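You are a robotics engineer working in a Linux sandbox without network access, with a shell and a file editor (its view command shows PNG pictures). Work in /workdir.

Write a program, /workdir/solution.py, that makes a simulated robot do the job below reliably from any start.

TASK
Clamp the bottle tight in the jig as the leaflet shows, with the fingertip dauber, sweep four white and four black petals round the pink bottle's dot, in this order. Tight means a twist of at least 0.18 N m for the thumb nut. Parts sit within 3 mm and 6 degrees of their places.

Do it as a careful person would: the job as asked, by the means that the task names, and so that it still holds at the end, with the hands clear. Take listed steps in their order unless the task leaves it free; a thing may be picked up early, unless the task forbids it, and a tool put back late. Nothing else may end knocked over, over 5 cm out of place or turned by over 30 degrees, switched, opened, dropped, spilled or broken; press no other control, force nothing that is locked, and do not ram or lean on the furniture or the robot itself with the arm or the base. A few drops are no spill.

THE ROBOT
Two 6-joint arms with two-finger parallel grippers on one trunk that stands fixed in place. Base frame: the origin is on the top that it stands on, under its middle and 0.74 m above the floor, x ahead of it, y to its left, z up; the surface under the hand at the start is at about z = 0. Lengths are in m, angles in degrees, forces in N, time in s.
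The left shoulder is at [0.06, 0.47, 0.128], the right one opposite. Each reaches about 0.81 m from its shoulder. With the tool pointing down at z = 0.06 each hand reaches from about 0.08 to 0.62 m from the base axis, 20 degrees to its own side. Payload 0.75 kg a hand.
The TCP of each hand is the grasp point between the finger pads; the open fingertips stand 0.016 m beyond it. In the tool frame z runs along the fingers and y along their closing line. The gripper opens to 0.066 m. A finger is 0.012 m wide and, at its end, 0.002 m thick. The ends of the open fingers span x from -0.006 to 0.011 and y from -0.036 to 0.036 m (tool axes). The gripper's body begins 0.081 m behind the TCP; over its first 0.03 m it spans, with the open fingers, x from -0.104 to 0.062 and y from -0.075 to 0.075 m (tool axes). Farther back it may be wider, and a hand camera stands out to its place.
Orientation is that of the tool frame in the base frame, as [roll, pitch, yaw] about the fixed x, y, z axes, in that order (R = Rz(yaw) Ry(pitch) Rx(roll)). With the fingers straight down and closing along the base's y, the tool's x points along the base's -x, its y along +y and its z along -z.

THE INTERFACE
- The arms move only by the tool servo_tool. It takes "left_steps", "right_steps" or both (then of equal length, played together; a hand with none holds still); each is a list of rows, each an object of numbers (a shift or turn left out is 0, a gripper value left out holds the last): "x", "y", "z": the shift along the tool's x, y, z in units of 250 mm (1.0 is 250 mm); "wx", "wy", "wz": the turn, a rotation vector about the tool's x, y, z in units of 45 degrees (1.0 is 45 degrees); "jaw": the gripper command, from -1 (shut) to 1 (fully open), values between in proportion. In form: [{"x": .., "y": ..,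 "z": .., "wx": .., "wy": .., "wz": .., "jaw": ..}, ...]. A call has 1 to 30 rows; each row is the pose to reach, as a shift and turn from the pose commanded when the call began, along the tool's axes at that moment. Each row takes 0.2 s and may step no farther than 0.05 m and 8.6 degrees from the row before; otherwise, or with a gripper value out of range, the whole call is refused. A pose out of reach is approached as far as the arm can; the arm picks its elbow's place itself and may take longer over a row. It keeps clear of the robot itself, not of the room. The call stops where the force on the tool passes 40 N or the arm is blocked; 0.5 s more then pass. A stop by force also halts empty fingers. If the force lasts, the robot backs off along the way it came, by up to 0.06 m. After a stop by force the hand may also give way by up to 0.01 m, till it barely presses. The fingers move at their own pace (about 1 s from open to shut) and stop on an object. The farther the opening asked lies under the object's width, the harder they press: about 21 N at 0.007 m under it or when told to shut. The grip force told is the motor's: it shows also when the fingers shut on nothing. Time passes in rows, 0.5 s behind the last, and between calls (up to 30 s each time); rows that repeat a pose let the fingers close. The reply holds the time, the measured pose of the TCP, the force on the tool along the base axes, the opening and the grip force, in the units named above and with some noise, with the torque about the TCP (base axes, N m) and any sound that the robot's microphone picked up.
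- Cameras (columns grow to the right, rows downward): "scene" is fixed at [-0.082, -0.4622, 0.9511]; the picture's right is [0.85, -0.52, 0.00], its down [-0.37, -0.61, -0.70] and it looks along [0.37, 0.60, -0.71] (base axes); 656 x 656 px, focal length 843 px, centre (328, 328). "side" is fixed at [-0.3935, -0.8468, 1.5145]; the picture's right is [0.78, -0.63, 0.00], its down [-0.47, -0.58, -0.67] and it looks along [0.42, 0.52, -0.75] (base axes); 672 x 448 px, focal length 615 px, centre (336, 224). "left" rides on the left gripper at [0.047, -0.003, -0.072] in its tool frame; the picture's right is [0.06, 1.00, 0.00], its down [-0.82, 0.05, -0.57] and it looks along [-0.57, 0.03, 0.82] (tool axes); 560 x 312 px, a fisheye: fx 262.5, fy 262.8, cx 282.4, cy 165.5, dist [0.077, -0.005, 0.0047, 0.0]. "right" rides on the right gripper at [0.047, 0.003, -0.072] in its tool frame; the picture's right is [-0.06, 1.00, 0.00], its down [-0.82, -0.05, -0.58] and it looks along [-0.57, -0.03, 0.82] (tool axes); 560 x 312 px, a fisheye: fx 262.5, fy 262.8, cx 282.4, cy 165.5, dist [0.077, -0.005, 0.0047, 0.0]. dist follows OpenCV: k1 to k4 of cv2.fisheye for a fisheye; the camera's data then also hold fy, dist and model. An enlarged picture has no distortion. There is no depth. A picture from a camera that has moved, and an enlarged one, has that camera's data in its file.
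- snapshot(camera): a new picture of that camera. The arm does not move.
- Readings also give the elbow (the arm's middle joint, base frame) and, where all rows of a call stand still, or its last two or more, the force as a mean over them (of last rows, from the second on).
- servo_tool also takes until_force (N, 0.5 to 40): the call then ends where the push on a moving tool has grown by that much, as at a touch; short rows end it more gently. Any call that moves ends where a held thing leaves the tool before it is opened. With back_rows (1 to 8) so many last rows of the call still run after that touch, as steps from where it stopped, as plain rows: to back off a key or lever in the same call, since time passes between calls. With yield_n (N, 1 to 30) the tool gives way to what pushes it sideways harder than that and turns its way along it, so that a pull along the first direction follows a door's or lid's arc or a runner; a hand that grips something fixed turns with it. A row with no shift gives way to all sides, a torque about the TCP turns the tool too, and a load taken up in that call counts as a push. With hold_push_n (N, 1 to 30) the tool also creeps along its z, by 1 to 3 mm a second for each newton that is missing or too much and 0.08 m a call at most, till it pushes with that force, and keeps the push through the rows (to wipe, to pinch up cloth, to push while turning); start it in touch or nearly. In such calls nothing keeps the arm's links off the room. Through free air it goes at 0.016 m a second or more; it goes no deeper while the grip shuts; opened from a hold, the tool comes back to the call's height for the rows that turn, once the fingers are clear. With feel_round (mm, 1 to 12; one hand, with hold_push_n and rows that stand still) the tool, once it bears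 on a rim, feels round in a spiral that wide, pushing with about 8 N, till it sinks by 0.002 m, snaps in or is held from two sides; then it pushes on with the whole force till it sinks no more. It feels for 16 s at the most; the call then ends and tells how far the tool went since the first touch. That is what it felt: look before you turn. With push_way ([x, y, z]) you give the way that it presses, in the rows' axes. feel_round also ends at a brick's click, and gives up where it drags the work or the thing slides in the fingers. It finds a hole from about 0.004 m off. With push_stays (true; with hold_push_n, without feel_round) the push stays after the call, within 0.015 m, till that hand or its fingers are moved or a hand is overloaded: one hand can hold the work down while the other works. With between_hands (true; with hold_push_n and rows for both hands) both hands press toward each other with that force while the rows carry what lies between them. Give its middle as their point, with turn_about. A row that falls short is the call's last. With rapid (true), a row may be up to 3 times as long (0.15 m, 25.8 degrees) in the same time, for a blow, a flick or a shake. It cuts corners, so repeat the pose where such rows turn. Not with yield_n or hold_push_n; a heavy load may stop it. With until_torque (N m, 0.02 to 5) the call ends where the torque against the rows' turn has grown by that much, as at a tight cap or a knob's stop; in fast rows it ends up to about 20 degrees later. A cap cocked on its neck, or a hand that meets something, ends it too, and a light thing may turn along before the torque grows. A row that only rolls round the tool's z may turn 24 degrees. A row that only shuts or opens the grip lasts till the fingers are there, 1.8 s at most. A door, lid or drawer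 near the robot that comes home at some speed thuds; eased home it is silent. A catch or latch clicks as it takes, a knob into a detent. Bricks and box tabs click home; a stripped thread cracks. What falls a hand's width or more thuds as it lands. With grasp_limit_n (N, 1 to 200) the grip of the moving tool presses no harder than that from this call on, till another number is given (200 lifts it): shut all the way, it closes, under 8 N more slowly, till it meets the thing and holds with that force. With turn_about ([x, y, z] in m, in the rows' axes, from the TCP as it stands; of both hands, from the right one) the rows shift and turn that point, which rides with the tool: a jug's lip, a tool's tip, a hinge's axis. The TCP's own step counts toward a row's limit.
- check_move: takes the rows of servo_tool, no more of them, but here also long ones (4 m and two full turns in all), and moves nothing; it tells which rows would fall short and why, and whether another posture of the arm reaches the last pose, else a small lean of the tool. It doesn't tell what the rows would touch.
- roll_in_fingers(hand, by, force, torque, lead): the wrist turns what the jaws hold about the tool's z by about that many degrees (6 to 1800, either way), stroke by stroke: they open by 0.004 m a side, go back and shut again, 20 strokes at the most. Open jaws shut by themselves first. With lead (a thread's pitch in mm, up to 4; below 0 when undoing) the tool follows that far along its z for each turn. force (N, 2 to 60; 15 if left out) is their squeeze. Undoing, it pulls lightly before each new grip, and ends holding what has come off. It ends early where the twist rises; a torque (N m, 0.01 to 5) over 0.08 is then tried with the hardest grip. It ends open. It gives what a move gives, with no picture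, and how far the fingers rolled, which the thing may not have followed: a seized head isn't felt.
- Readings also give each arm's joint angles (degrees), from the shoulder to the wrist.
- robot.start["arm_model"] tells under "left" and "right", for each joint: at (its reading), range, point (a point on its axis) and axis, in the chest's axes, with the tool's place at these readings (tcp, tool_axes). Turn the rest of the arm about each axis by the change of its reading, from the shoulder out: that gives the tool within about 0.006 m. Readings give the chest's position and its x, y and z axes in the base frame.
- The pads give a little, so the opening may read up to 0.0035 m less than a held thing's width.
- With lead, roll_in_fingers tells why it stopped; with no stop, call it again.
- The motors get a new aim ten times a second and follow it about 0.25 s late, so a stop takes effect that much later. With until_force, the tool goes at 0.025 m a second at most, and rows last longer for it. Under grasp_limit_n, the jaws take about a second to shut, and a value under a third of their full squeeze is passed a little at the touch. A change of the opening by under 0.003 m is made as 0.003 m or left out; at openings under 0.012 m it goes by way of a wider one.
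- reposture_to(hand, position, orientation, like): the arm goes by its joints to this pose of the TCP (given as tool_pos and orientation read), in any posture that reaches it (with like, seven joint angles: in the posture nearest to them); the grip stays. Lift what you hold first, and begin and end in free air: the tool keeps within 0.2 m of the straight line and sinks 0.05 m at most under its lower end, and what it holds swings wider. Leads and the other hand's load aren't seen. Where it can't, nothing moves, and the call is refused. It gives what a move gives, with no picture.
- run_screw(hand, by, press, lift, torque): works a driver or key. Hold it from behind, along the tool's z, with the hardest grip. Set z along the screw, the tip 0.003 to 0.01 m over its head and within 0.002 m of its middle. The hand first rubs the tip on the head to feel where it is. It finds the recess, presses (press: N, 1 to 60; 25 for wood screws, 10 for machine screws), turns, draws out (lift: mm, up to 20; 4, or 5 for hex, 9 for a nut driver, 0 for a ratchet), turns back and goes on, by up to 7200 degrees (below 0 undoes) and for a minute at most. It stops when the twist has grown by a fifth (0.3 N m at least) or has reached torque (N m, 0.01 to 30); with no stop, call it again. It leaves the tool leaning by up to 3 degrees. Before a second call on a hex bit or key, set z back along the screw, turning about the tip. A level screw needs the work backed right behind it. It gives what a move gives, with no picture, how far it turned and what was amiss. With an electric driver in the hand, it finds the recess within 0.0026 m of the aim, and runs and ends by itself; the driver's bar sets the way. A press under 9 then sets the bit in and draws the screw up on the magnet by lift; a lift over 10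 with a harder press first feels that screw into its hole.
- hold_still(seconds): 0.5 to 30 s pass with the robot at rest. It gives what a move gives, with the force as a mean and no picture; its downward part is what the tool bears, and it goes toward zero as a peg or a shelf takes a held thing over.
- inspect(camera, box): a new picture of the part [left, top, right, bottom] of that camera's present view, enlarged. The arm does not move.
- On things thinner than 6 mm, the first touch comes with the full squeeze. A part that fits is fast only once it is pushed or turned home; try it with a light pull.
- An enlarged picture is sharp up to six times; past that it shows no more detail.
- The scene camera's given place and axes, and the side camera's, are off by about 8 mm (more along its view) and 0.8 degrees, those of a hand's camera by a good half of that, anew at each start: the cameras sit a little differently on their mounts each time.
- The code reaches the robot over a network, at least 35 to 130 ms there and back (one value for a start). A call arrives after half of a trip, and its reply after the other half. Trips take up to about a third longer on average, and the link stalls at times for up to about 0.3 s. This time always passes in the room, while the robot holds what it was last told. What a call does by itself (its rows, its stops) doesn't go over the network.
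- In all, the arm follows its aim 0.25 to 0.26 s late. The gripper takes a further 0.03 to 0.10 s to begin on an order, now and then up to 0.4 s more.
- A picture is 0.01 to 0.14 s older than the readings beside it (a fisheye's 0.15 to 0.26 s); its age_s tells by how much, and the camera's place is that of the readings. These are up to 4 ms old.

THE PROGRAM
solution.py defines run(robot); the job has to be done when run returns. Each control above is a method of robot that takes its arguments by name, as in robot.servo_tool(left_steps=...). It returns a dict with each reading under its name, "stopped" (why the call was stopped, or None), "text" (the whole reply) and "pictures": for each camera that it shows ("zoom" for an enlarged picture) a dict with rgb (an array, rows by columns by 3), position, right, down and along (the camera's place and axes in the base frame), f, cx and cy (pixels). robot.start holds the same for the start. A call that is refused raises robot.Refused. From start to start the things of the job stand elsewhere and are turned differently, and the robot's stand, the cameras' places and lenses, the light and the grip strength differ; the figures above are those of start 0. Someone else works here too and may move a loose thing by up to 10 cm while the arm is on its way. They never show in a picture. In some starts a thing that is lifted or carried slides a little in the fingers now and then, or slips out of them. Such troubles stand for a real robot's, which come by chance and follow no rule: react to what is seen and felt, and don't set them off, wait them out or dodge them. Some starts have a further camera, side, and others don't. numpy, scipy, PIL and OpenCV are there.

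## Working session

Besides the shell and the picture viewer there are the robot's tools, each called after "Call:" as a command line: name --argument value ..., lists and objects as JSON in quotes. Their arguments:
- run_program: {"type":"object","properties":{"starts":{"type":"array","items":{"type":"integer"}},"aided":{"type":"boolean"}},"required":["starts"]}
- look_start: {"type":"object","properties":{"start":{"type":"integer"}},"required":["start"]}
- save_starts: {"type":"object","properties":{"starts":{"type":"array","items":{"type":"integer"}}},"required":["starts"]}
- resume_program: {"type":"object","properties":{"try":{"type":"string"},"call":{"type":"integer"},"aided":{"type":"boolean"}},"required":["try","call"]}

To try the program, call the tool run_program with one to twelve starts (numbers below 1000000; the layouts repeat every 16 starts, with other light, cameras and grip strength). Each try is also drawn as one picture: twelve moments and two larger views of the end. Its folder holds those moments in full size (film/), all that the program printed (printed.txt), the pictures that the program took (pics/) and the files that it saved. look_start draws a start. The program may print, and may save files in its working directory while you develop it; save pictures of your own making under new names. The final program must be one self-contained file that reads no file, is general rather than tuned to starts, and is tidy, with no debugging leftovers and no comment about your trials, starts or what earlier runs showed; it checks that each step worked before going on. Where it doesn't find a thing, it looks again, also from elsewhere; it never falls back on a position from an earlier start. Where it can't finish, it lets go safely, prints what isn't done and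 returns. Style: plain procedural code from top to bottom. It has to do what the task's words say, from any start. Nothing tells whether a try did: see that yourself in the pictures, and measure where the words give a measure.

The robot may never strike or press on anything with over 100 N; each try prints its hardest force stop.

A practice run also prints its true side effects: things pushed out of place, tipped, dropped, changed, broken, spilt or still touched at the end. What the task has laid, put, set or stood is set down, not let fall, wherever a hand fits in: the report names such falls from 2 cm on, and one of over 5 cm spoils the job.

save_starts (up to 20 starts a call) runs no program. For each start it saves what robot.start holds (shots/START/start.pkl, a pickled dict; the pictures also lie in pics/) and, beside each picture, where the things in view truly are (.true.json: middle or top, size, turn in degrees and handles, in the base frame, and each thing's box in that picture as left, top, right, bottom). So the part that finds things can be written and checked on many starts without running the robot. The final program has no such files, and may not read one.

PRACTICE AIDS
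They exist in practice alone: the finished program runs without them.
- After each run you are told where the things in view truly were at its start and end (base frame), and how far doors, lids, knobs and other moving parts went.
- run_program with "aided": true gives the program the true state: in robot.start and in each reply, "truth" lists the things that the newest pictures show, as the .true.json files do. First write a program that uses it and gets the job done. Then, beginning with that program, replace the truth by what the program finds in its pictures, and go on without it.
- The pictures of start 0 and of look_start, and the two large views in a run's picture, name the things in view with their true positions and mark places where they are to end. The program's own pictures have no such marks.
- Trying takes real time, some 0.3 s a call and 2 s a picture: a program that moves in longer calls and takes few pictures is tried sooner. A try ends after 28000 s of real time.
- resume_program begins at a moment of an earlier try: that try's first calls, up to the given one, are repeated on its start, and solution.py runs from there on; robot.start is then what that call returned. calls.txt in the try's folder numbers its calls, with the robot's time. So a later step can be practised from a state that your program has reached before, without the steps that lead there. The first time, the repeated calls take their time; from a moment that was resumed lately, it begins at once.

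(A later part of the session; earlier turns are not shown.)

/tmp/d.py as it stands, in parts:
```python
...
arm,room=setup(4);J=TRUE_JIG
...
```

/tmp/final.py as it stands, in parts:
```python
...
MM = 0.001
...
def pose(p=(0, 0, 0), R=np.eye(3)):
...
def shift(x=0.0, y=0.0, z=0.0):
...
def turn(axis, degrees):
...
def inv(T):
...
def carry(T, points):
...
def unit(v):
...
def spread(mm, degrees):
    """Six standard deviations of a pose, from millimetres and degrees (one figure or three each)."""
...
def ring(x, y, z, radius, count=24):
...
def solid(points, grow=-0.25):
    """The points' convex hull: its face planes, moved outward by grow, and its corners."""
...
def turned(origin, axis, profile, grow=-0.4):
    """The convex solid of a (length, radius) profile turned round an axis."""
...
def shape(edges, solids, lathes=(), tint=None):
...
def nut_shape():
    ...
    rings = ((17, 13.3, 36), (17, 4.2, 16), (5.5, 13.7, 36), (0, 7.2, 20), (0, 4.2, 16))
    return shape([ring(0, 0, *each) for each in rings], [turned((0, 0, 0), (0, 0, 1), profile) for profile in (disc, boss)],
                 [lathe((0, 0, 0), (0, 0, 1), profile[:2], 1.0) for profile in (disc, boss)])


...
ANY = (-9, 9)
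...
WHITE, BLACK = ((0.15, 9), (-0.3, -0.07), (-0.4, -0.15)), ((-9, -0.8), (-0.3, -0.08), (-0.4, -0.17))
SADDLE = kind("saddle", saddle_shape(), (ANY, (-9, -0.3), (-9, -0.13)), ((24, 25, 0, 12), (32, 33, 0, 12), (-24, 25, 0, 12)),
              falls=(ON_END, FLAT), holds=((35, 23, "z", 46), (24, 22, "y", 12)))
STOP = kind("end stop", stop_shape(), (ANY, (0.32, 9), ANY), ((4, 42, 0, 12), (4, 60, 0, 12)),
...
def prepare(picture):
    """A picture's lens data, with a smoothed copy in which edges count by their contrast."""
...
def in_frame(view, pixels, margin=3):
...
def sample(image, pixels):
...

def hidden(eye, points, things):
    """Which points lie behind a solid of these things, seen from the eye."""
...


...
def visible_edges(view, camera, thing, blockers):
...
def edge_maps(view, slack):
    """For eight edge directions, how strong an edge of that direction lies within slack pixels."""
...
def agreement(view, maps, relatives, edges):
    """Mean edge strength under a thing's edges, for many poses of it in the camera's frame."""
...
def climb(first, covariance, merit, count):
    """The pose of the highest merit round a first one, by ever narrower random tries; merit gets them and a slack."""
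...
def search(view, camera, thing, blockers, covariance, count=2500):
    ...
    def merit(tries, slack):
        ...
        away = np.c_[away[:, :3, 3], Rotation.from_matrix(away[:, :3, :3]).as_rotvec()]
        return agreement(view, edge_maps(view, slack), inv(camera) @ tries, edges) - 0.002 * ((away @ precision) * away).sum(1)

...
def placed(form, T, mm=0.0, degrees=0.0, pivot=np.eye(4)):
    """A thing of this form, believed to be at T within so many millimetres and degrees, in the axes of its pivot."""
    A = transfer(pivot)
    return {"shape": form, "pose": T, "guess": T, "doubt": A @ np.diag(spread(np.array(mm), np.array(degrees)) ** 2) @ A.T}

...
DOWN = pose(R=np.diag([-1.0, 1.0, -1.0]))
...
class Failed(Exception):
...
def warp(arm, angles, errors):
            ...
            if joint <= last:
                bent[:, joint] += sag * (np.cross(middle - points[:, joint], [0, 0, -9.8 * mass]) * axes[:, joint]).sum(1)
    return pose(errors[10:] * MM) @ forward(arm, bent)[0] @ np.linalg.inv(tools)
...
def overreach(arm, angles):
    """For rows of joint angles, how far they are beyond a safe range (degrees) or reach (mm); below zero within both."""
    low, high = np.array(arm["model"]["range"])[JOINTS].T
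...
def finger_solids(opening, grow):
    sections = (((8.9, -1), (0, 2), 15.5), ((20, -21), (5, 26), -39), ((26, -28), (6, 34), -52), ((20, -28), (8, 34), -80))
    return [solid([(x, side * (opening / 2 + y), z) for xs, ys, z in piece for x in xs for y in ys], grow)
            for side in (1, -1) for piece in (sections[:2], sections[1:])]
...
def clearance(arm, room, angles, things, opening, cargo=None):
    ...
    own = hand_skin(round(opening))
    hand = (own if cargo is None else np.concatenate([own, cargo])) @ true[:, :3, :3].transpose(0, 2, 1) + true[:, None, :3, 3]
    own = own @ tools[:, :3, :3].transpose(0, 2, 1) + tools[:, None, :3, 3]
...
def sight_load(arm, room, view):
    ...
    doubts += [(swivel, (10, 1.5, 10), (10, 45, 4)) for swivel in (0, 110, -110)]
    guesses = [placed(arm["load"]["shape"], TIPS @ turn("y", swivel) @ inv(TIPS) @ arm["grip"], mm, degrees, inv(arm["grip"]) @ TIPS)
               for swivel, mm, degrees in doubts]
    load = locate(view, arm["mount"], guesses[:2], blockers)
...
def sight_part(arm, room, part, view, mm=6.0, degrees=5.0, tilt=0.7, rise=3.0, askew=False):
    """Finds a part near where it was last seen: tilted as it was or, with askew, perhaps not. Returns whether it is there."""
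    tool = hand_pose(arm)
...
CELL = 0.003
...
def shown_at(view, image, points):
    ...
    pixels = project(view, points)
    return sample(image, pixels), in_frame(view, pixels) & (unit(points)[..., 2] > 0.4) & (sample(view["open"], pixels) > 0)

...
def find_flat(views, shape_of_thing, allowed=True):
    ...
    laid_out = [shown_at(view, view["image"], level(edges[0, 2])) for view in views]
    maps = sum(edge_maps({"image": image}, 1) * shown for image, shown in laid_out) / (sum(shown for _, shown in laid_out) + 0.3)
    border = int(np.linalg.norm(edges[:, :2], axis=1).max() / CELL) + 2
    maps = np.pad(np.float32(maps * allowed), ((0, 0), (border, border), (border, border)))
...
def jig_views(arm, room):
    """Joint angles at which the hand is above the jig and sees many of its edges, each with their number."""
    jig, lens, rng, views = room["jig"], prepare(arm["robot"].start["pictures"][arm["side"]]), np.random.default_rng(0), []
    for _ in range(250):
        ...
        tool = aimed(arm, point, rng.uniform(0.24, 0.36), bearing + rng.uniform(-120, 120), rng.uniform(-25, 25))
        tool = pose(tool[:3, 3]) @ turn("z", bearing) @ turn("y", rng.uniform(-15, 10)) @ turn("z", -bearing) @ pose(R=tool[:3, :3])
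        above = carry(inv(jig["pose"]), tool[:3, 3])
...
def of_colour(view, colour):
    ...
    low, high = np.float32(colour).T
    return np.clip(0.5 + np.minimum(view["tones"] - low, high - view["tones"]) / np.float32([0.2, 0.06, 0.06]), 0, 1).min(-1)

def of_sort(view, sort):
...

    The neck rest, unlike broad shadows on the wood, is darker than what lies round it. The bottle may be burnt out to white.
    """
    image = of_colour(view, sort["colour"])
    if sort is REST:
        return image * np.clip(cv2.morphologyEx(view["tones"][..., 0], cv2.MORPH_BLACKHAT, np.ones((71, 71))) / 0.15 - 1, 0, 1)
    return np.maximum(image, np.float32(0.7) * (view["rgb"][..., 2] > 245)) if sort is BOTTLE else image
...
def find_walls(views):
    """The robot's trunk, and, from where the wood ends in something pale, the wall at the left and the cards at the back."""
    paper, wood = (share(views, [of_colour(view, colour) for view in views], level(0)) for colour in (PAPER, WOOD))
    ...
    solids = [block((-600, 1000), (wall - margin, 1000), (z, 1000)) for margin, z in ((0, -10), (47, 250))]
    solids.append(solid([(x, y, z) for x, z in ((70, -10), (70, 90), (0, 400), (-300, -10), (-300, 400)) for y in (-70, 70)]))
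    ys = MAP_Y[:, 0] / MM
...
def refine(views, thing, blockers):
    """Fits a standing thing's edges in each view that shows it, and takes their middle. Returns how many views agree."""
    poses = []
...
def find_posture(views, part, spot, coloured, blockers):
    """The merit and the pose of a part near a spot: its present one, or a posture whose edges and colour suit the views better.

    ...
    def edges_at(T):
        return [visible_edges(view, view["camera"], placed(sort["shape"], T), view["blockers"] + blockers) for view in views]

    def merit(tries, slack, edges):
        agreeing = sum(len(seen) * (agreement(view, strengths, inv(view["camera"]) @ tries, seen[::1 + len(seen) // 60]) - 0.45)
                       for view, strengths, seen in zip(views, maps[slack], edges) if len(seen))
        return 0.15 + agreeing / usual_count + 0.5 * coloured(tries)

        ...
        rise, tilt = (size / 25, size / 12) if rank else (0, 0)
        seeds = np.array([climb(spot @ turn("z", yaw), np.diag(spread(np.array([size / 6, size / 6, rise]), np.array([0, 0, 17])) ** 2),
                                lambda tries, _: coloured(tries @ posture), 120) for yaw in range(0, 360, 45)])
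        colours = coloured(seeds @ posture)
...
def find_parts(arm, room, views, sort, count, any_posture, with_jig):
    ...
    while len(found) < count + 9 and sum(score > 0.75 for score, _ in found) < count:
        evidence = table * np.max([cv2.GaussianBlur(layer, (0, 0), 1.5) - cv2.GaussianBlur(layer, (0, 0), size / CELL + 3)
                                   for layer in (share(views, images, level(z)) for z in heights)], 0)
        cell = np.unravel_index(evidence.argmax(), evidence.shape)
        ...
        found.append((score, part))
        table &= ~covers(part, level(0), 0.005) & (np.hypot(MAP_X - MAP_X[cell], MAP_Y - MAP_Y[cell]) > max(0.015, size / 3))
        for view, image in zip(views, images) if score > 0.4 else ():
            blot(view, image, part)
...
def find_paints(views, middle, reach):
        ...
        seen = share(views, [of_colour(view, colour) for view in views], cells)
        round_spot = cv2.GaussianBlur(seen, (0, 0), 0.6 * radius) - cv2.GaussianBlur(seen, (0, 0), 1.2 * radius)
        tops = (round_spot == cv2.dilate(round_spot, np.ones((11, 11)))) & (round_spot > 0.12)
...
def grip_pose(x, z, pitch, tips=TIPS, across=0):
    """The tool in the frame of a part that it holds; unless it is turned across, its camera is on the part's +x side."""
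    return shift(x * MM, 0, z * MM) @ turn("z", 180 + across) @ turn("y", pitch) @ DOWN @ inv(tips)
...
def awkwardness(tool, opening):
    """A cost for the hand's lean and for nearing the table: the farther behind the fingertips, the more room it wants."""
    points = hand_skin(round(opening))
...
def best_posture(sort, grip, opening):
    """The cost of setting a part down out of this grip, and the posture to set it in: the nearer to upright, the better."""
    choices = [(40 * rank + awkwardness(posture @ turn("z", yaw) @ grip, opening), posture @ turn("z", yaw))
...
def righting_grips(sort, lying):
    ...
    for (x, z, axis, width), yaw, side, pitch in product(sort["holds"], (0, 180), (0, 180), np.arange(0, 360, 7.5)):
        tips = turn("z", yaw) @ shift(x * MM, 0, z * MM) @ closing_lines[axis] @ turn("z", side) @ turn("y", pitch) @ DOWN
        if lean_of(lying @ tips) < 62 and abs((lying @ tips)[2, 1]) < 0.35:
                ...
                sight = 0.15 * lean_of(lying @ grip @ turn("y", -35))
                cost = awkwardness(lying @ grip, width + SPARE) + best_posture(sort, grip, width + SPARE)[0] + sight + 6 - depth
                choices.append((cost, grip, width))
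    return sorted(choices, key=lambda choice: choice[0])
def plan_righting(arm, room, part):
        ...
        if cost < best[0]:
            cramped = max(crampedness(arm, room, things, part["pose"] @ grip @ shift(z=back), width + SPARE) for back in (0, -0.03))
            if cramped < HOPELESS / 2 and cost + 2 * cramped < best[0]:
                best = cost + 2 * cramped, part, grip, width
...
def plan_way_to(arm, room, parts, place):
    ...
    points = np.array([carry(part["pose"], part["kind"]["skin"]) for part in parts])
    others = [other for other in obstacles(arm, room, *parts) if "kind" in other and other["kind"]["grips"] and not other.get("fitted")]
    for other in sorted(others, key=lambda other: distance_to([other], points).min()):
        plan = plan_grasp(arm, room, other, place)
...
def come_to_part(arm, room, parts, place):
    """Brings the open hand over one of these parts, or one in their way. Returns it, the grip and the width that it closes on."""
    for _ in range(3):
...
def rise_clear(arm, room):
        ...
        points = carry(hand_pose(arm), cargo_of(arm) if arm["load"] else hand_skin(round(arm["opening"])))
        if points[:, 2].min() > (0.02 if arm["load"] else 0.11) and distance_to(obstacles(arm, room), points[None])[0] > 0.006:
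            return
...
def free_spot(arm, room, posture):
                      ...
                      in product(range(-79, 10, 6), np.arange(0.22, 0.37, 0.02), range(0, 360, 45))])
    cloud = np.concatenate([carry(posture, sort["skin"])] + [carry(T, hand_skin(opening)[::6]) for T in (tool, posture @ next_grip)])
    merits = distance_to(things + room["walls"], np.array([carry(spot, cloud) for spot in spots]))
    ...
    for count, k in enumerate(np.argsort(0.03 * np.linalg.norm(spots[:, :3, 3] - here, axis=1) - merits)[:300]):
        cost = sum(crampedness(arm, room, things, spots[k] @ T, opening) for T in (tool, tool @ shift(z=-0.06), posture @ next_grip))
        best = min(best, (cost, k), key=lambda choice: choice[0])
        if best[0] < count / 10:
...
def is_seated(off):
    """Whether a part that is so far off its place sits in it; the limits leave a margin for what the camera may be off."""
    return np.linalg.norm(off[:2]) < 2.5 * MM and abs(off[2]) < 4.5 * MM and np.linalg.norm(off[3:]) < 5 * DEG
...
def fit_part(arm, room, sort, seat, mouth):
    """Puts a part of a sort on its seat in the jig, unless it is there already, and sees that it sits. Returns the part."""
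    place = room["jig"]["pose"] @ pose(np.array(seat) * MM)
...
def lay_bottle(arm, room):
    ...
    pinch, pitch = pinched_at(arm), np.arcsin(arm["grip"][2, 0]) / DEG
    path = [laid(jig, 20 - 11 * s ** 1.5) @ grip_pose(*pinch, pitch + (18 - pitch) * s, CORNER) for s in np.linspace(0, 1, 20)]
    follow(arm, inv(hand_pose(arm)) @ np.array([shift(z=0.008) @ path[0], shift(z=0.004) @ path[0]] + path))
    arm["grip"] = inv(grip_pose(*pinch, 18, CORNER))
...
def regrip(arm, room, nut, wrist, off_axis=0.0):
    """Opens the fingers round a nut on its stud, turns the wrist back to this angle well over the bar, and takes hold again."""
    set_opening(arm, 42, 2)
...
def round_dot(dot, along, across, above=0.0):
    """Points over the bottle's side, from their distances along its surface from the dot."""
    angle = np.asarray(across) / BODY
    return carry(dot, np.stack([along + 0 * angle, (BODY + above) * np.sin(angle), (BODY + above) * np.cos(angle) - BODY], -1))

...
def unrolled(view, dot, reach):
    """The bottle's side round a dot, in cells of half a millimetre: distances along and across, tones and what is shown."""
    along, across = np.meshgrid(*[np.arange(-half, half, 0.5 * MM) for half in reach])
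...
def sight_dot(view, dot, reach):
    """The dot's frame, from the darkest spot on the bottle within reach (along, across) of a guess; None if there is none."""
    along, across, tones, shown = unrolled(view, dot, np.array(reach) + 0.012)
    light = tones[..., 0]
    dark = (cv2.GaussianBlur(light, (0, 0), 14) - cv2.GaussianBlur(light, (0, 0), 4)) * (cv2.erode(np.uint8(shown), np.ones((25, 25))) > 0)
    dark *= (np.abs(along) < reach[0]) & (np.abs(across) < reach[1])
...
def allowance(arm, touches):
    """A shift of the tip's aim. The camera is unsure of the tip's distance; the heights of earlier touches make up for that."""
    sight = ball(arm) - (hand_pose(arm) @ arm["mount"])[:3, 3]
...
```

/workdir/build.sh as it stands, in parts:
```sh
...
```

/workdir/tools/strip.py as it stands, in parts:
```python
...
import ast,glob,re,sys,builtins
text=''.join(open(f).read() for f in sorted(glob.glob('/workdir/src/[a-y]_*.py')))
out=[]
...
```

```bash
cd /workdir && cp /tmp/final.py /tmp/final_before.py && cat > /tmp/wrap.py <<'EOF'
import glob
files={f:open(f).read() for f in sorted(glob.glob('/workdir/src/[a-y]_*.py'))}
def sub(a,b):
    hits=[f for f,s in files.items() if a in s]
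    assert len(hits)==1 and files[hits[0]].count(a)==1,(hits,a)
    files[hits[0]]=files[hits[0]].replace(a,b)
sub('''    return shape([ring(0, 0, *each) for each in rings], [turned(''','''    return shape([ring(0, 0, *each) for each in rings],
                 [turned(''')
sub('''(ANY, (-9, -0.3), (-9, -0.13)), ((24, 25''','''(ANY, (-9, -0.3), (-9, -0.13)),
              ((24, 25''')
sub('''        return agreement(view, edge_maps(view, slack), inv(camera) @ tries, edges) - 0.002 * ((away @ precision) * away).sum(1)''',
'''        penalty = 0.002 * ((away @ precision) * away).sum(1)
        return agreement(view, edge_maps(view, slack), inv(camera) @ tries, edges) - penalty''')
sub('''    return {"shape": form, "pose": T, "guess": T, "doubt": A @ np.diag(spread(np.array(mm), np.array(degrees)) ** 2) @ A.T}''',
'''    doubt = A @ np.diag(spread(np.array(mm), np.array(degrees)) ** 2) @ A.T
    return {"shape": form, "pose": T, "guess": T, "doubt": doubt}''')
sub('''                bent[:, joint] += sag * (np.cross(middle - points[:, joint], [0, 0, -9.8 * mass]) * axes[:, joint]).sum(1)''',
'''                moment = np.cross(middle - points[:, joint], [0, 0, -9.8 * mass])
                bent[:, joint] += sag * (moment * axes[:, joint]).sum(1)''')
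sub('''how far they are beyond a safe range (degrees) or reach (mm); below zero within both.''','''how far they are beyond a safe range (degrees) or reach (mm); below zero within.''')
sub('''((20, -21), (5, 26), -39), ((26, -28), (6, 34), -52), ((20''','''((20, -21), (5, 26), -39),
                ((26, -28), (6, 34), -52), ((20''')
sub('''    hand = (own if cargo is None else np.concatenate([own, cargo])) @ true[:, :3, :3].transpose(0, 2, 1) + true[:, None, :3, 3]''',
'''    hand = own if cargo is None else np.concatenate([own, cargo])
    hand = hand @ true[:, :3, :3].transpose(0, 2, 1) + true[:, None, :3, 3]''')
sub('''@ inv(TIPS) @ arm["grip"], mm, degrees, inv(arm["grip"]) @ TIPS)
               for swivel, mm, degrees in doubts]''','''@ inv(TIPS) @ arm["grip"], mm, degrees,
                      inv(arm["grip"]) @ TIPS) for swivel, mm, degrees in doubts]''')
sub('''"""Finds a part near where it was last seen: tilted as it was or, with askew, perhaps not. Returns whether it is there."""''',
'''"""Whether a part is found near where it was last seen: tilted as it was or, with askew, perhaps not."""''')
sub('''    return sample(image, pixels), in_frame(view, pixels) & (unit(points)[..., 2] > 0.4) & (sample(view["open"], pixels) > 0)''',
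'''    shown = in_frame(view, pixels) & (unit(points)[..., 2] > 0.4) & (sample(view["open"], pixels) > 0)
    return sample(image, pixels), shown''')
sub('''    maps = sum(edge_maps({"image": image}, 1) * shown for image, shown in laid_out) / (sum(shown for _, shown in laid_out) + 0.3)''',
'''    maps = sum(edge_maps({"image": image}, 1) * shown for image, shown in laid_out)
    maps = maps / (sum(shown for _, shown in laid_out) + 0.3)''')
sub('''    jig, lens, rng, views = room["jig"], prepare(arm["robot"].start["pictures"][arm["side"]]), np.random.default_rng(0), []''',
'''    jig, lens = room["jig"], prepare(arm["robot"].start["pictures"][arm["side"]])
    rng, views = np.random.default_rng(0), []''')
sub('''        tool = pose(tool[:3, 3]) @ turn("z", bearing) @ turn("y", rng.uniform(-15, 10)) @ turn("z", -bearing) @ pose(R=tool[:3, :3])''',
'''        lean = turn("z", bearing) @ turn("y", rng.uniform(-15, 10)) @ turn("z", -bearing)
        tool = pose(tool[:3, 3], (lean @ tool)[:3, :3])''')
sub('''    return np.clip(0.5 + np.minimum(view["tones"] - low, high - view["tones"]) / np.float32([0.2, 0.06, 0.06]), 0, 1).min(-1)''',
'''    within = np.minimum(view["tones"] - low, high - view["tones"])
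    return np.clip(0.5 + within / np.float32([0.2, 0.06, 0.06]), 0, 1).min(-1)''')
sub('''darker than what lies round it. The bottle may be''','''darker than what lies round it.
    The bottle may be''')
sub('''        return image * np.clip(cv2.morphologyEx(view["tones"][..., 0], cv2.MORPH_BLACKHAT, np.ones((71, 71))) / 0.15 - 1, 0, 1)''',
'''        darker = cv2.morphologyEx(view["tones"][..., 0], cv2.MORPH_BLACKHAT, np.ones((71, 71)))
        return image * np.clip(darker / 0.15 - 1, 0, 1)''')
sub('''"""The robot's trunk, and, from where the wood ends in something pale, the wall at the left and the cards at the back."""''',
'''"""The robot's trunk and, where the wood ends in something pale, the wall at the left and the cards at the back."""''')
sub('''    solids.append(solid([(x, y, z) for x, z in ((70, -10), (70, 90), (0, 400), (-300, -10), (-300, 400)) for y in (-70, 70)]))''',
'''    trunk = ((70, -10), (70, 90), (0, 400), (-300, -10), (-300, 400))
    solids.append(solid([(x, y, z) for x, z in trunk for y in (-70, 70)]))''')
sub('''edges in each view that shows it, and takes their middle. Returns how many views agree.''','''edges in each view that shows it, and takes their middle. Returns how many agree.''')
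sub('''"""The merit and the pose of a part near a spot: its present one, or a posture whose edges and colour suit the views better.''',
'''"""The merit and the pose of a part near a spot: its present one, or a posture that suits the views better.''')
sub('''        return [visible_edges(view, view["camera"], placed(sort["shape"], T), view["blockers"] + blockers) for view in views]''',
'''        thing = placed(sort["shape"], T)
        return [visible_edges(view, view["camera"], thing, view["blockers"] + blockers) for view in views]''')
sub('''        agreeing = sum(len(seen) * (agreement(view, strengths, inv(view["camera"]) @ tries, seen[::1 + len(seen) // 60]) - 0.45)
                       for view, strengths, seen in zip(views, maps[slack], edges) if len(seen))
''','''        agreeing = 0
        for view, strengths, seen in zip(views, maps[slack], edges):
            if len(seen):
                strength = agreement(view, strengths, inv(view["camera"]) @ tries, seen[::1 + len(seen) // 60])
                agreeing = agreeing + len(seen) * (strength - 0.45)
''')
sub('''        seeds = np.array([climb(spot @ turn("z", yaw), np.diag(spread(np.array([size / 6, size / 6, rise]), np.array([0, 0, 17])) ** 2),
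                                lambda tries, _: coloured(tries @ posture), 120) for yaw in range(0, 360, 45)])''',
'''        doubt = np.diag(spread(np.array([size / 6, size / 6, rise]), np.array([0, 0, 17])) ** 2)
        seeds = np.array([climb(spot @ turn("z", yaw), doubt, lambda tries, _: coloured(tries @ posture), 120)
                          for yaw in range(0, 360, 45)])''')
sub('''        evidence = table * np.max([cv2.GaussianBlur(layer, (0, 0), 1.5) - cv2.GaussianBlur(layer, (0, 0), size / CELL + 3)
                                   for layer in (share(views, images, level(z)) for z in heights)], 0)''',
'''        layers = [share(views, images, level(z)) for z in heights]
        evidence = table * np.max([standing_out(layer, 1.5, size / CELL + 3) for layer in layers], 0)''')
sub('''        round_spot = cv2.GaussianBlur(seen, (0, 0), 0.6 * radius) - cv2.GaussianBlur(seen, (0, 0), 1.2 * radius)''',
'''        round_spot = standing_out(seen, 0.6 * radius, 1.2 * radius)''')
sub('''    light = tones[..., 0]
    dark = (cv2.GaussianBlur(light, (0, 0), 14) - cv2.GaussianBlur(light, (0, 0), 4)) * (cv2.erode(np.uint8(shown), np.ones((25, 25))) > 0)''',
'''    light = tones[..., 0]
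    dark = -standing_out(light, 4, 14) * (cv2.erode(np.uint8(shown), np.ones((25, 25))) > 0)''')
sub('''def hidden(eye, points, things):''','''def standing_out(image, near, far):
    """By how much an image's mean near each pixel is above its mean farther round."""
    return cv2.GaussianBlur(image, (0, 0), near) - cv2.GaussianBlur(image, (0, 0), far)


def hidden(eye, points, things):''')
sub('''        table &= ~covers(part, level(0), 0.005) & (np.hypot(MAP_X - MAP_X[cell], MAP_Y - MAP_Y[cell]) > max(0.015, size / 3))''',
'''        table &= ~covers(part, level(0), 0.005)
        table &= np.hypot(MAP_X - MAP_X[cell], MAP_Y - MAP_Y[cell]) > max(0.015, size / 3)''')
sub('''"""The tool in the frame of a part that it holds; unless it is turned across, its camera is on the part's +x side."""''',
'''"""The tool in the frame of a part that it holds; unless turned across, its camera is on the part's +x side."""''')
sub('''"""A cost for the hand's lean and for nearing the table: the farther behind the fingertips, the more room it wants."""''',
'''"""A cost for the hand's lean and for nearing the table; it wants more room farther behind the fingertips."""''')
sub('''"""The cost of setting a part down out of this grip, and the posture to set it in: the nearer to upright, the better."""''',
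'''"""The cost of setting a part down out of this grip, and the posture to set it in: as near to upright as can be."""''')
sub('''        tips = turn("z", yaw) @ shift(x * MM, 0, z * MM) @ closing_lines[axis] @ turn("z", side) @ turn("y", pitch) @ DOWN''',
'''        place = turn("z", yaw) @ shift(x * MM, 0, z * MM)
        tips = place @ closing_lines[axis] @ turn("z", side) @ turn("y", pitch) @ DOWN''')
sub('''                cost = awkwardness(lying @ grip, width + SPARE) + best_posture(sort, grip, width + SPARE)[0] + sight + 6 - depth
                choices.append((cost, grip, width))''',
'''                cost = awkwardness(lying @ grip, width + SPARE) + best_posture(sort, grip, width + SPARE)[0]
                choices.append((cost + sight + 6 - depth, grip, width))''')
sub('''part["pose"] @ grip @ shift(z=back), width + SPARE) for back in (0, -0.03))''','''part["pose"] @ grip @ shift(z=back), width + SPARE)
                          for back in (0, -0.03))''')
sub('''    others = [other for other in obstacles(arm, room, *parts) if "kind"''','''    others = [other for other in obstacles(arm, room, *parts)
              if "kind"''')
sub('''"""Brings the open hand over one of these parts, or one in their way. Returns it, the grip and the width that it closes on."""''',
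'''"""Brings the open hand over one of these parts, or one in their way. Returns it, its grip and its width there."""''')
sub('''        if points[:, 2].min() > (0.02 if arm["load"] else 0.11) and distance_to(obstacles(arm, room), points[None])[0] > 0.006:''',
'''        high_enough = points[:, 2].min() > (0.02 if arm["load"] else 0.11)
        if high_enough and distance_to(obstacles(arm, room), points[None])[0] > 0.006:''')
sub('''    cloud = np.concatenate([carry(posture, sort["skin"])] + [carry(T, hand_skin(opening)[::6]) for T in (tool, posture @ next_grip)])''',
'''    hands = [carry(T, hand_skin(opening)[::6]) for T in (tool, posture @ next_grip)]
    cloud = np.concatenate([carry(posture, sort["skin"])] + hands)''')
sub('''spots[k] @ T, opening) for T in (tool, tool @ shift(z=-0.06)''','''spots[k] @ T, opening)
                   for T in (tool, tool @ shift(z=-0.06)''')
sub('''"""Whether a part that is so far off its place sits in it; the limits leave a margin for what the camera may be off."""''',
'''"""Whether a part that is so far off its place sits in it; the limits allow for what the camera may be off."""''')
sub('''"""Puts a part of a sort on its seat in the jig, unless it is there already, and sees that it sits. Returns the part."""''',
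'''"""Puts a part of a sort on its seat in the jig, unless it is there already, sees that it sits, and returns it."""''')
sub('''pitch + (18 - pitch) * s, CORNER) for s in np.linspace(0, 1, 20)]''','''pitch + (18 - pitch) * s, CORNER)
            for s in np.linspace(0, 1, 20)]''')
sub('''"""Opens the fingers round a nut on its stud, turns the wrist back to this angle well over the bar, and takes hold again."""''',
'''"""Lets go of a nut on its stud, turns the wrist back to this angle well over the bar, and takes hold again."""''')
sub('''    angle = np.asarray(across) / BODY
    return carry(dot, np.stack([along + 0 * angle, (BODY + above) * np.sin(angle), (BODY + above) * np.cos(angle) - BODY], -1))''',
'''    angle, radius = np.asarray(across) / BODY, BODY + above
    return carry(dot, np.stack([along + 0 * angle, radius * np.sin(angle), radius * np.cos(angle) - BODY], -1))''')
sub('''in cells of half a millimetre: distances along and across, tones and what is shown.''','''in half-millimetre cells: distances along and across, tones, what is shown.''')
sub('''"""The dot's frame, from the darkest spot on the bottle within reach (along, across) of a guess; None if there is none."""''',
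'''"""The dot's frame, from the darkest spot on the bottle within reach (along, across) of a guess, or None."""''')
sub('''"""A shift of the tip's aim. The camera is unsure of the tip's distance; the heights of earlier touches make up for that."""''',
'''"""A shift of the tip's aim. The camera is unsure of the tip's distance; the heights of its touches tell that."""''')
for f,s in files.items(): open(f,'w').write(s)
EOF
python3 /tmp/wrap.py && python3 tools/strip.py /tmp/final.py | grep -v shadows; awk 'length>120{print FNR": "length": "$0}' /tmp/final.py
python3 - <<'EOF'
import ast
def fs(p):
    d={}
    for n in ast.parse(open(p).read()).body:
        if isinstance(n,ast.FunctionDef):
            if ast.get_docstring(n): n.body=n.body[1:]
            d[n.name]=ast.dump(n)
    return d
a,b=fs('/tmp/final_before.py'),fs('/tmp/final.py')
print([k for k in b if a.get(k)!=b[k]])
EOF
grep -n "debug(" src/*.py | head -60
```

```text
2357 lines; longest 120 over 130: 0
['standing_out', 'search', 'placed', 'warp', 'clearance', 'shown_at', 'find_flat', 'jig_views', 'of_colour', 'of_sort', 'find_walls', 'find_posture', 'find_parts', 'find_paints', 'righting_grips', 'rise_clear', 'free_spot', 'round_dot', 'sight_dot']
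src/c_vision.py:279:        if len(guesses) > 1 and guesses[0]["match"] <= 0.87: debug("      located %.2f of %d" % (thing["match"], thing["count"]))  # debug
src/e_plan.py:131:    debug("way with", len(passed) - 2, "vias; gaps", gaps[passed] / MM)
src/f_look.py:69:    debug("jig match %.2f of %d" % (jig["match"], jig["count"]), to_vector(inv(tool) @ camera @ inv(arm["mount"])) / spread(1, 1))
src/f_look.py:91:    debug("load match %.2f of %d" % (load["match"], load["count"]), gap(TIPS, load["pose"] @ inv(arm["grip"]) @ TIPS), arm["load"]["kind"]["name"], "tinge %.2f" % load["tinge"])
src/f_look.py:106:    debug(part["kind"]["name"], "match %.2f of %d" % (seen["match"], seen["count"]), gap(part["pose"], seen["pose"]), part["kind"]["name"], "tinge %.2f" % seen["tinge"])
src/g_find.py:53:        debug("jig by", camera, jig["match"], jig["pose"][:3, 3] / MM, heading(jig["pose"]))
src/g_find.py:81:    debug(len(views), "jig views")
src/g_find.py:97:    debug("errors", arm["errors"])
src/g_survey.py:195:        debug("   ", sort["name"], where(room, part["pose"]), "peak %.2f score %.2f" % (evidence[cell], score))
src/g_survey.py:214:    debug("    paints", [(round(float(v), 3), p["white"][:2] / MM, p["black"][:2] / MM) for v, p in sorted(pairs, key=lambda pair: -pair[0])[:3]])
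src/h_handle.py:74:    debug("righting", where(room, part["pose"]), "%.1f" % best[0], best[3], best[2] is not None and (lean_of(part["pose"] @ best[2]), lean_of(best_posture(part["kind"], best[2], best[3] + SPARE)[1] @ best[2])))
src/h_handle.py:105:    debug("grasp", where(room, part["pose"])[[0, 1, 5]], "%.1f" % cost, yaw, chosen if cost < HOPELESS else None)
src/h_handle.py:171:    debug("settled", gap(part["pose"] @ grip, hand_pose(arm)))
src/h_handle.py:176:    debug("closed", arm["opening"], arm["reply"][arm["side"] + "_grip_force"])
src/h_handle.py:216:    debug("eased", show(off), arm["force"])
src/h_handle.py:257:    debug("spot cost", best[0], count, merits[best[1]] if best[1] is not None else None)
src/h_handle.py:268:    debug("set aside at", where(room, spot), 180 - lean_of(posture), lean_of(posture @ inv(arm["grip"])))
src/h_handle.py:274:    debug("down", gap(spot, hand_pose(arm) @ arm["grip"] @ inv(posture)))
src/h_handle.py:284:    debug("hold", cost, grip[:3, 2], grip[:3, 3] / MM)
src/h_handle.py:350:            debug("felt", show(off_place(arm, place)), arm["force"], arm["reply"]["stopped"])
src/h_handle.py:354:        debug("seen", show(off))
src/h_handle.py:380:    debug("SEATED", sort["name"], gap(place, part["pose"]))
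src/h_handle.py:410:    debug("closed", arm["opening"])
src/h_handle.py:430:    debug("lifted", arm["opening"])
src/h_handle.py:433:    debug("held", arm["opening"], pinched_at(arm))
src/h_handle.py:443:    debug("over", show(off_place(arm, laid(jig, 20))), arm["opening"], pinched_at(arm))
src/h_handle.py:451:        debug("low", tilt, show(off_place(arm, laid(jig, 0))), arm["opening"], pinched_at(arm))
src/h_handle.py:455:    debug("down", show(off_place(arm, laid(jig, 0))), arm["opening"], arm["force"])
src/h_handle.py:457:    debug("pushed", show(off_place(arm, laid(jig, 0))), arm["opening"])
src/h_handle.py:488:        debug("slid", (hand_pose(arm) @ CORNER)[:3, 3] / MM - goal / MM, arm["force"]);truth(arm["robot"], "pink")
src/h_handle.py:497:        debug("bottle off", show(off));truth(arm["robot"], "pink")
src/i_nuts.py:30:    debug("  rolled", gap(over_nut(arm, nut), hand_pose(arm)), arm["force"])
src/i_nuts.py:36:    debug("  gripping", gap(over_nut(arm, nut, off_axis), hand_pose(arm)), arm["force"])
src/i_nuts.py:65:        debug("stroke to", arm["angles"][5], stopped, lower / MM, arm["reply"]["t"]);truth(arm["robot"], "nut")
src/i_nuts.py:79:        debug("twists", np.array(twists));truth(arm["robot"], "nut")
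src/j_paint.py:31:    debug("closed", arm["opening"])
src/j_paint.py:135:    debug("leads", np.array(leads)[:, 2] / MM)
src/j_paint.py:140:        debug("   down", (ball(arm) - point) / MM, (arm["aim"][:3, 3] - ball(arm) - lead) / MM)
src/j_paint.py:178:        debug("  r %.1f a %.0f h %.1f" % (np.hypot(local[0], across) / MM, angle, height / MM), "extra", extra @ axes / MM, "lead", (now - lead) @ axes / MM)
src/j_paint.py:198:    debug("tip", light, yellow)
src/j_paint.py:221:    debug("dip", (ball(arm) - point) / MM)
src/j_paint.py:244:    debug("dot by", spot / MM, "darkness", dark.max())
src/j_paint.py:255:            debug("SLIDE", -(inv(place) @ bottle["pose"])[0, 3] / MM);truth(arm["robot"], "pink", "scene")
src/j_paint.py:268:            debug("DOT", where(room, dot))
src/j_paint.py:282:    debug("petal change", light, red)
src/j_paint.py:307:    debug("allowance", allowance(arm, room["touches"])[:3, 3] / MM)
```

```bash
cd /workdir && ./build.sh tools/common.py && tail -30 solution.py && cat /tmp/t41.py /tmp/t42.py
```

```text
    robot.n=st['n']
    for s in('left','right'): st[s]['robot']=robot
    reply=robot.hold_still(seconds=0.5)
    for s in('left','right'): note(st[s],reply)
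    for p in st['room']['parts']:
        p['kind']=kinds.get((p['kind']['name'],len(p['kind']['skin'])),NUT);p['shape']=p['kind']['shape']
    for t in [st['room']['jig']]: t.setdefault('doubt',np.zeros((6,6)))
    STATE.update(robot=robot,left=st['left'],right=st['right'],room=st['room'])
    return robot,st['left'],st['right'],st['room']

NAMES={'bottle saddle':SADDLE,'end stop':STOP,'neck rest':REST,'clamp bar':BAR,'thumb nut':NUT,'pink bottle':BOTTLE}
TRUE_JIG=shift(0.275,0.11)
def truth_room(robot,room):
    F=room['jig']['pose']@inv(TRUE_JIG)
    room['parts']=[]
    for t in robot.start['truth']:
        if t['name'] in NAMES:
            k=NAMES[t['name']]
            T=shift(t['centre'][0],t['centre'][1],t['foot_top_z'][0])@turn('z',t['yaw']+90) if k is not BOTTLE else shift(*t['centre'])@turn('z',-90)
            room['parts'].append({**placed(k['shape'],F@T),'kind':k})
    room['fixtures']=[room['jig'],placed(rack_shape(),F@shift(0.43,0.41))]
    room['walls']=[placed(shape([],[block((-600,900),(622,900),(-10,900)),block((-600,900),(575,900),(250,900)),solid([(x,y,z) for x,z in((530,0),(610,270),(900,0),(900,270)) for y in(-600,340)]),solid([(x,y,z) for x,z in((580,0),(630,270),(900,0),(900,270)) for y in(340,700)])]),F)]
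def survey_views(arm,room):
    for bearing,radius,lean in((-2,0.27,25),(-22,0.27,25),(-42,0.27,25),(-62,0.27,25),(-82,0.27,25),(-50,0.42,10),(-28,0.42,10),(-5,0.40,10)):
        T=pose(arm['foot']+arm['errors'][10:]*MM)@turn('z',bearing)@shift(radius,0,0.25)@turn('y',lean)@DOWN
        travel(arm,room,T); record('survey',arm,snapshot(arm))
def where(room,T): return gap(room['jig']['pose'],T)
def truth(robot,name,camera='side'):
    if 'truth' not in robot.start: return
    p=robot.snapshot(camera=camera if camera in robot.start['pictures'] else 'scene');print('   TRUTH',[(t['centre'],t['yaw'],t['tilt']) for t in p['truth'] if name in t['name'] and (name!='nut' or t['centre'][2]>.02)])
import sys,re
exec(open('/workdir/dev.py').read())
def debug(*a): pass
def un(r):
    v=prepare(r['view']);cam=r['tool']@r['mount']
    t=v["image"] @ np.float32([[1 / 3, 1, 0], [1 / 3, -1, 1], [1 / 3, 0, -1]])
    ac,al=np.meshgrid(np.arange(-30,30.1,.25)*MM,np.arange(-42,42.1,.25)*MM)
    return sample(t,project(v,carry(inv(cam),round_dot(r['dot'],al,ac))))
AC=np.arange(-30,30.1,.25);AL=np.arange(-42,42.1,.25)
out=[]
for d in sys.argv[1:]:
    R=[r for r in pickle.load(open(d+'/records.pkl','rb')) if r['name']=='w']
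    P=[]
    for blk in open(d+'/log.txt').read().split('=====')[1:]:
        m=re.match(r' \d+ paint_petal (\w+)',blk)
        p=[(float(a),float(b)) for a,b in re.findall(r'  r ([\d.]+) a (-?\d+)',blk)]
        if m and 'petal change' in blk: P.append((m[1],np.array(p)))
    if len(R)!=2*len(P) or not P: continue
    n=sum(c=='white' for c,_ in P)
    out.append((d,un(R[0]),un(R[2*n-1]),[p for c,p in P if c=='white'],[un(r) for r in R[:2*n]]))
pickle.dump(out,open('/tmp/w.pkl','wb'))
ims=[]
for d,b,a,P,_ in out:
    ch=(b-a)[...,1];ch-=np.median(ch[[0,1,2,-1,-2,-3]])
    im=cv2.applyColorMap(np.uint8(np.clip(ch/0.2*255,0,255)),cv2.COLORMAP_VIRIDIS)[::-1,::-1,::-1].copy()
    for p in P:
        for rr,an in p: cv2.circle(im,(int((30-rr*np.sin(an*DEG))*4),int((42-rr*np.cos(an*DEG))*4)),2,(255,0,0),-1)
    cv2.putText(im,d.split('/')[-1],(4,14),0,0.45,(255,255,255),1)
    ims.append(im)
tile(ims,'/tmp/m.png',6)
M=np.mean([(b-a)[...,1] for d,b,a,P,_ in out],0)
for y in range(-36,37,2): print(y,np.round(M[np.argmin(abs(AL-y)),[np.argmin(abs(AC-x)) for x in (-20,-16,-12,-8,-4,0,4,8,12,16,20)]]*100).astype(int))
import pickle,numpy as np,sys
from scipy.optimize import least_squares
np.set_printoptions(precision=1,suppress=True,linewidth=200)
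out=pickle.load(open('/tmp/w.pkl','rb'))
AC=np.arange(-30,30.1,.25);AL=np.arange(-42,42.1,.25)
ROWS=(-15.4,0.2,15.8)
def extents(ch,a):
    p=ch[abs(AL-a)<1].mean(0);on=AC[p>0.065]
    return on.min(),on.max()
def dense(P):
    pts=[]
    for p in P:
        xy=np.c_[p[:,0]*np.cos(np.radians(p[:,1])),p[:,0]*np.sin(np.radians(p[:,1]))]
        pts+= [np.linspace(u,v,6) for u,v in zip(xy,xy[1:])]
    return np.concatenate(pts)
def pred(pts,off,d,a):
    q=pts+off;h=d*d-(q[:,0]-a)**2;ok=h>0
    if not ok.any(): return 0,0
    return (q[ok,1]-np.sqrt(h[ok])).min(),(q[ok,1]+np.sqrt(h[ok])).max()
data=[]
for d,b,a,P,_ in out:
    ch=(b-a)[...,1];ch-=np.median(ch[[0,1,2,-1,-2,-3]])
    data.append((d,dense(P),np.array([extents(ch,r) for r in ROWS]).ravel()))
for dab in (4,4.5,5,5.5,6):
    res=[];offs=[]
    for d,pts,e in data:
        r=least_squares(lambda o:np.array([pred(pts,o,dab,a) for a in ROWS]).ravel()-e,[-1,0],diff_step=None,x_scale=1,loss='soft_l1')
        res.append(r.fun);offs.append(r.x)
    print(dab,'rms %.2f'%np.sqrt(np.mean(np.square(res))),'mean res',np.mean(res,0),'off',np.mean(offs,0),'sd',np.std(offs,0))
    if dab==5:
        for (d,_,e),o,r in zip(data,offs,res): print('   ',d,e,o,r)
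import re
print()
rows=[]
for d,pts,e in data:
    r=least_squares(lambda o:np.array([pred(pts,o,5.6,a) for a in ROWS]).ravel()-e,[-1,0],loss='soft_l1')
    blks=[b for b in open(d+'/log.txt').read().split('=====')[1:] if 'paint_petal white' in b[:40]]
    h=[np.mean([float(x) for x in re.findall(r'  r [\d.]+ a -?\d+ h (-?[\d.]+)',b)][:4]) for b in blks if '  r ' in b]
    sl=[float(x) for b in blks for x in re.findall(r'SLIDE (\S+)',b)]
    print(d[5:],r.x,'h',np.array(h),'slide',np.array(sl));rows.append([*r.x,np.mean(h),sl[0]-np.mean(sl)])
rows=np.array(rows);np.set_printoptions(precision=2);print(np.corrcoef(rows.T),rows.mean(0),rows.std(0))
```

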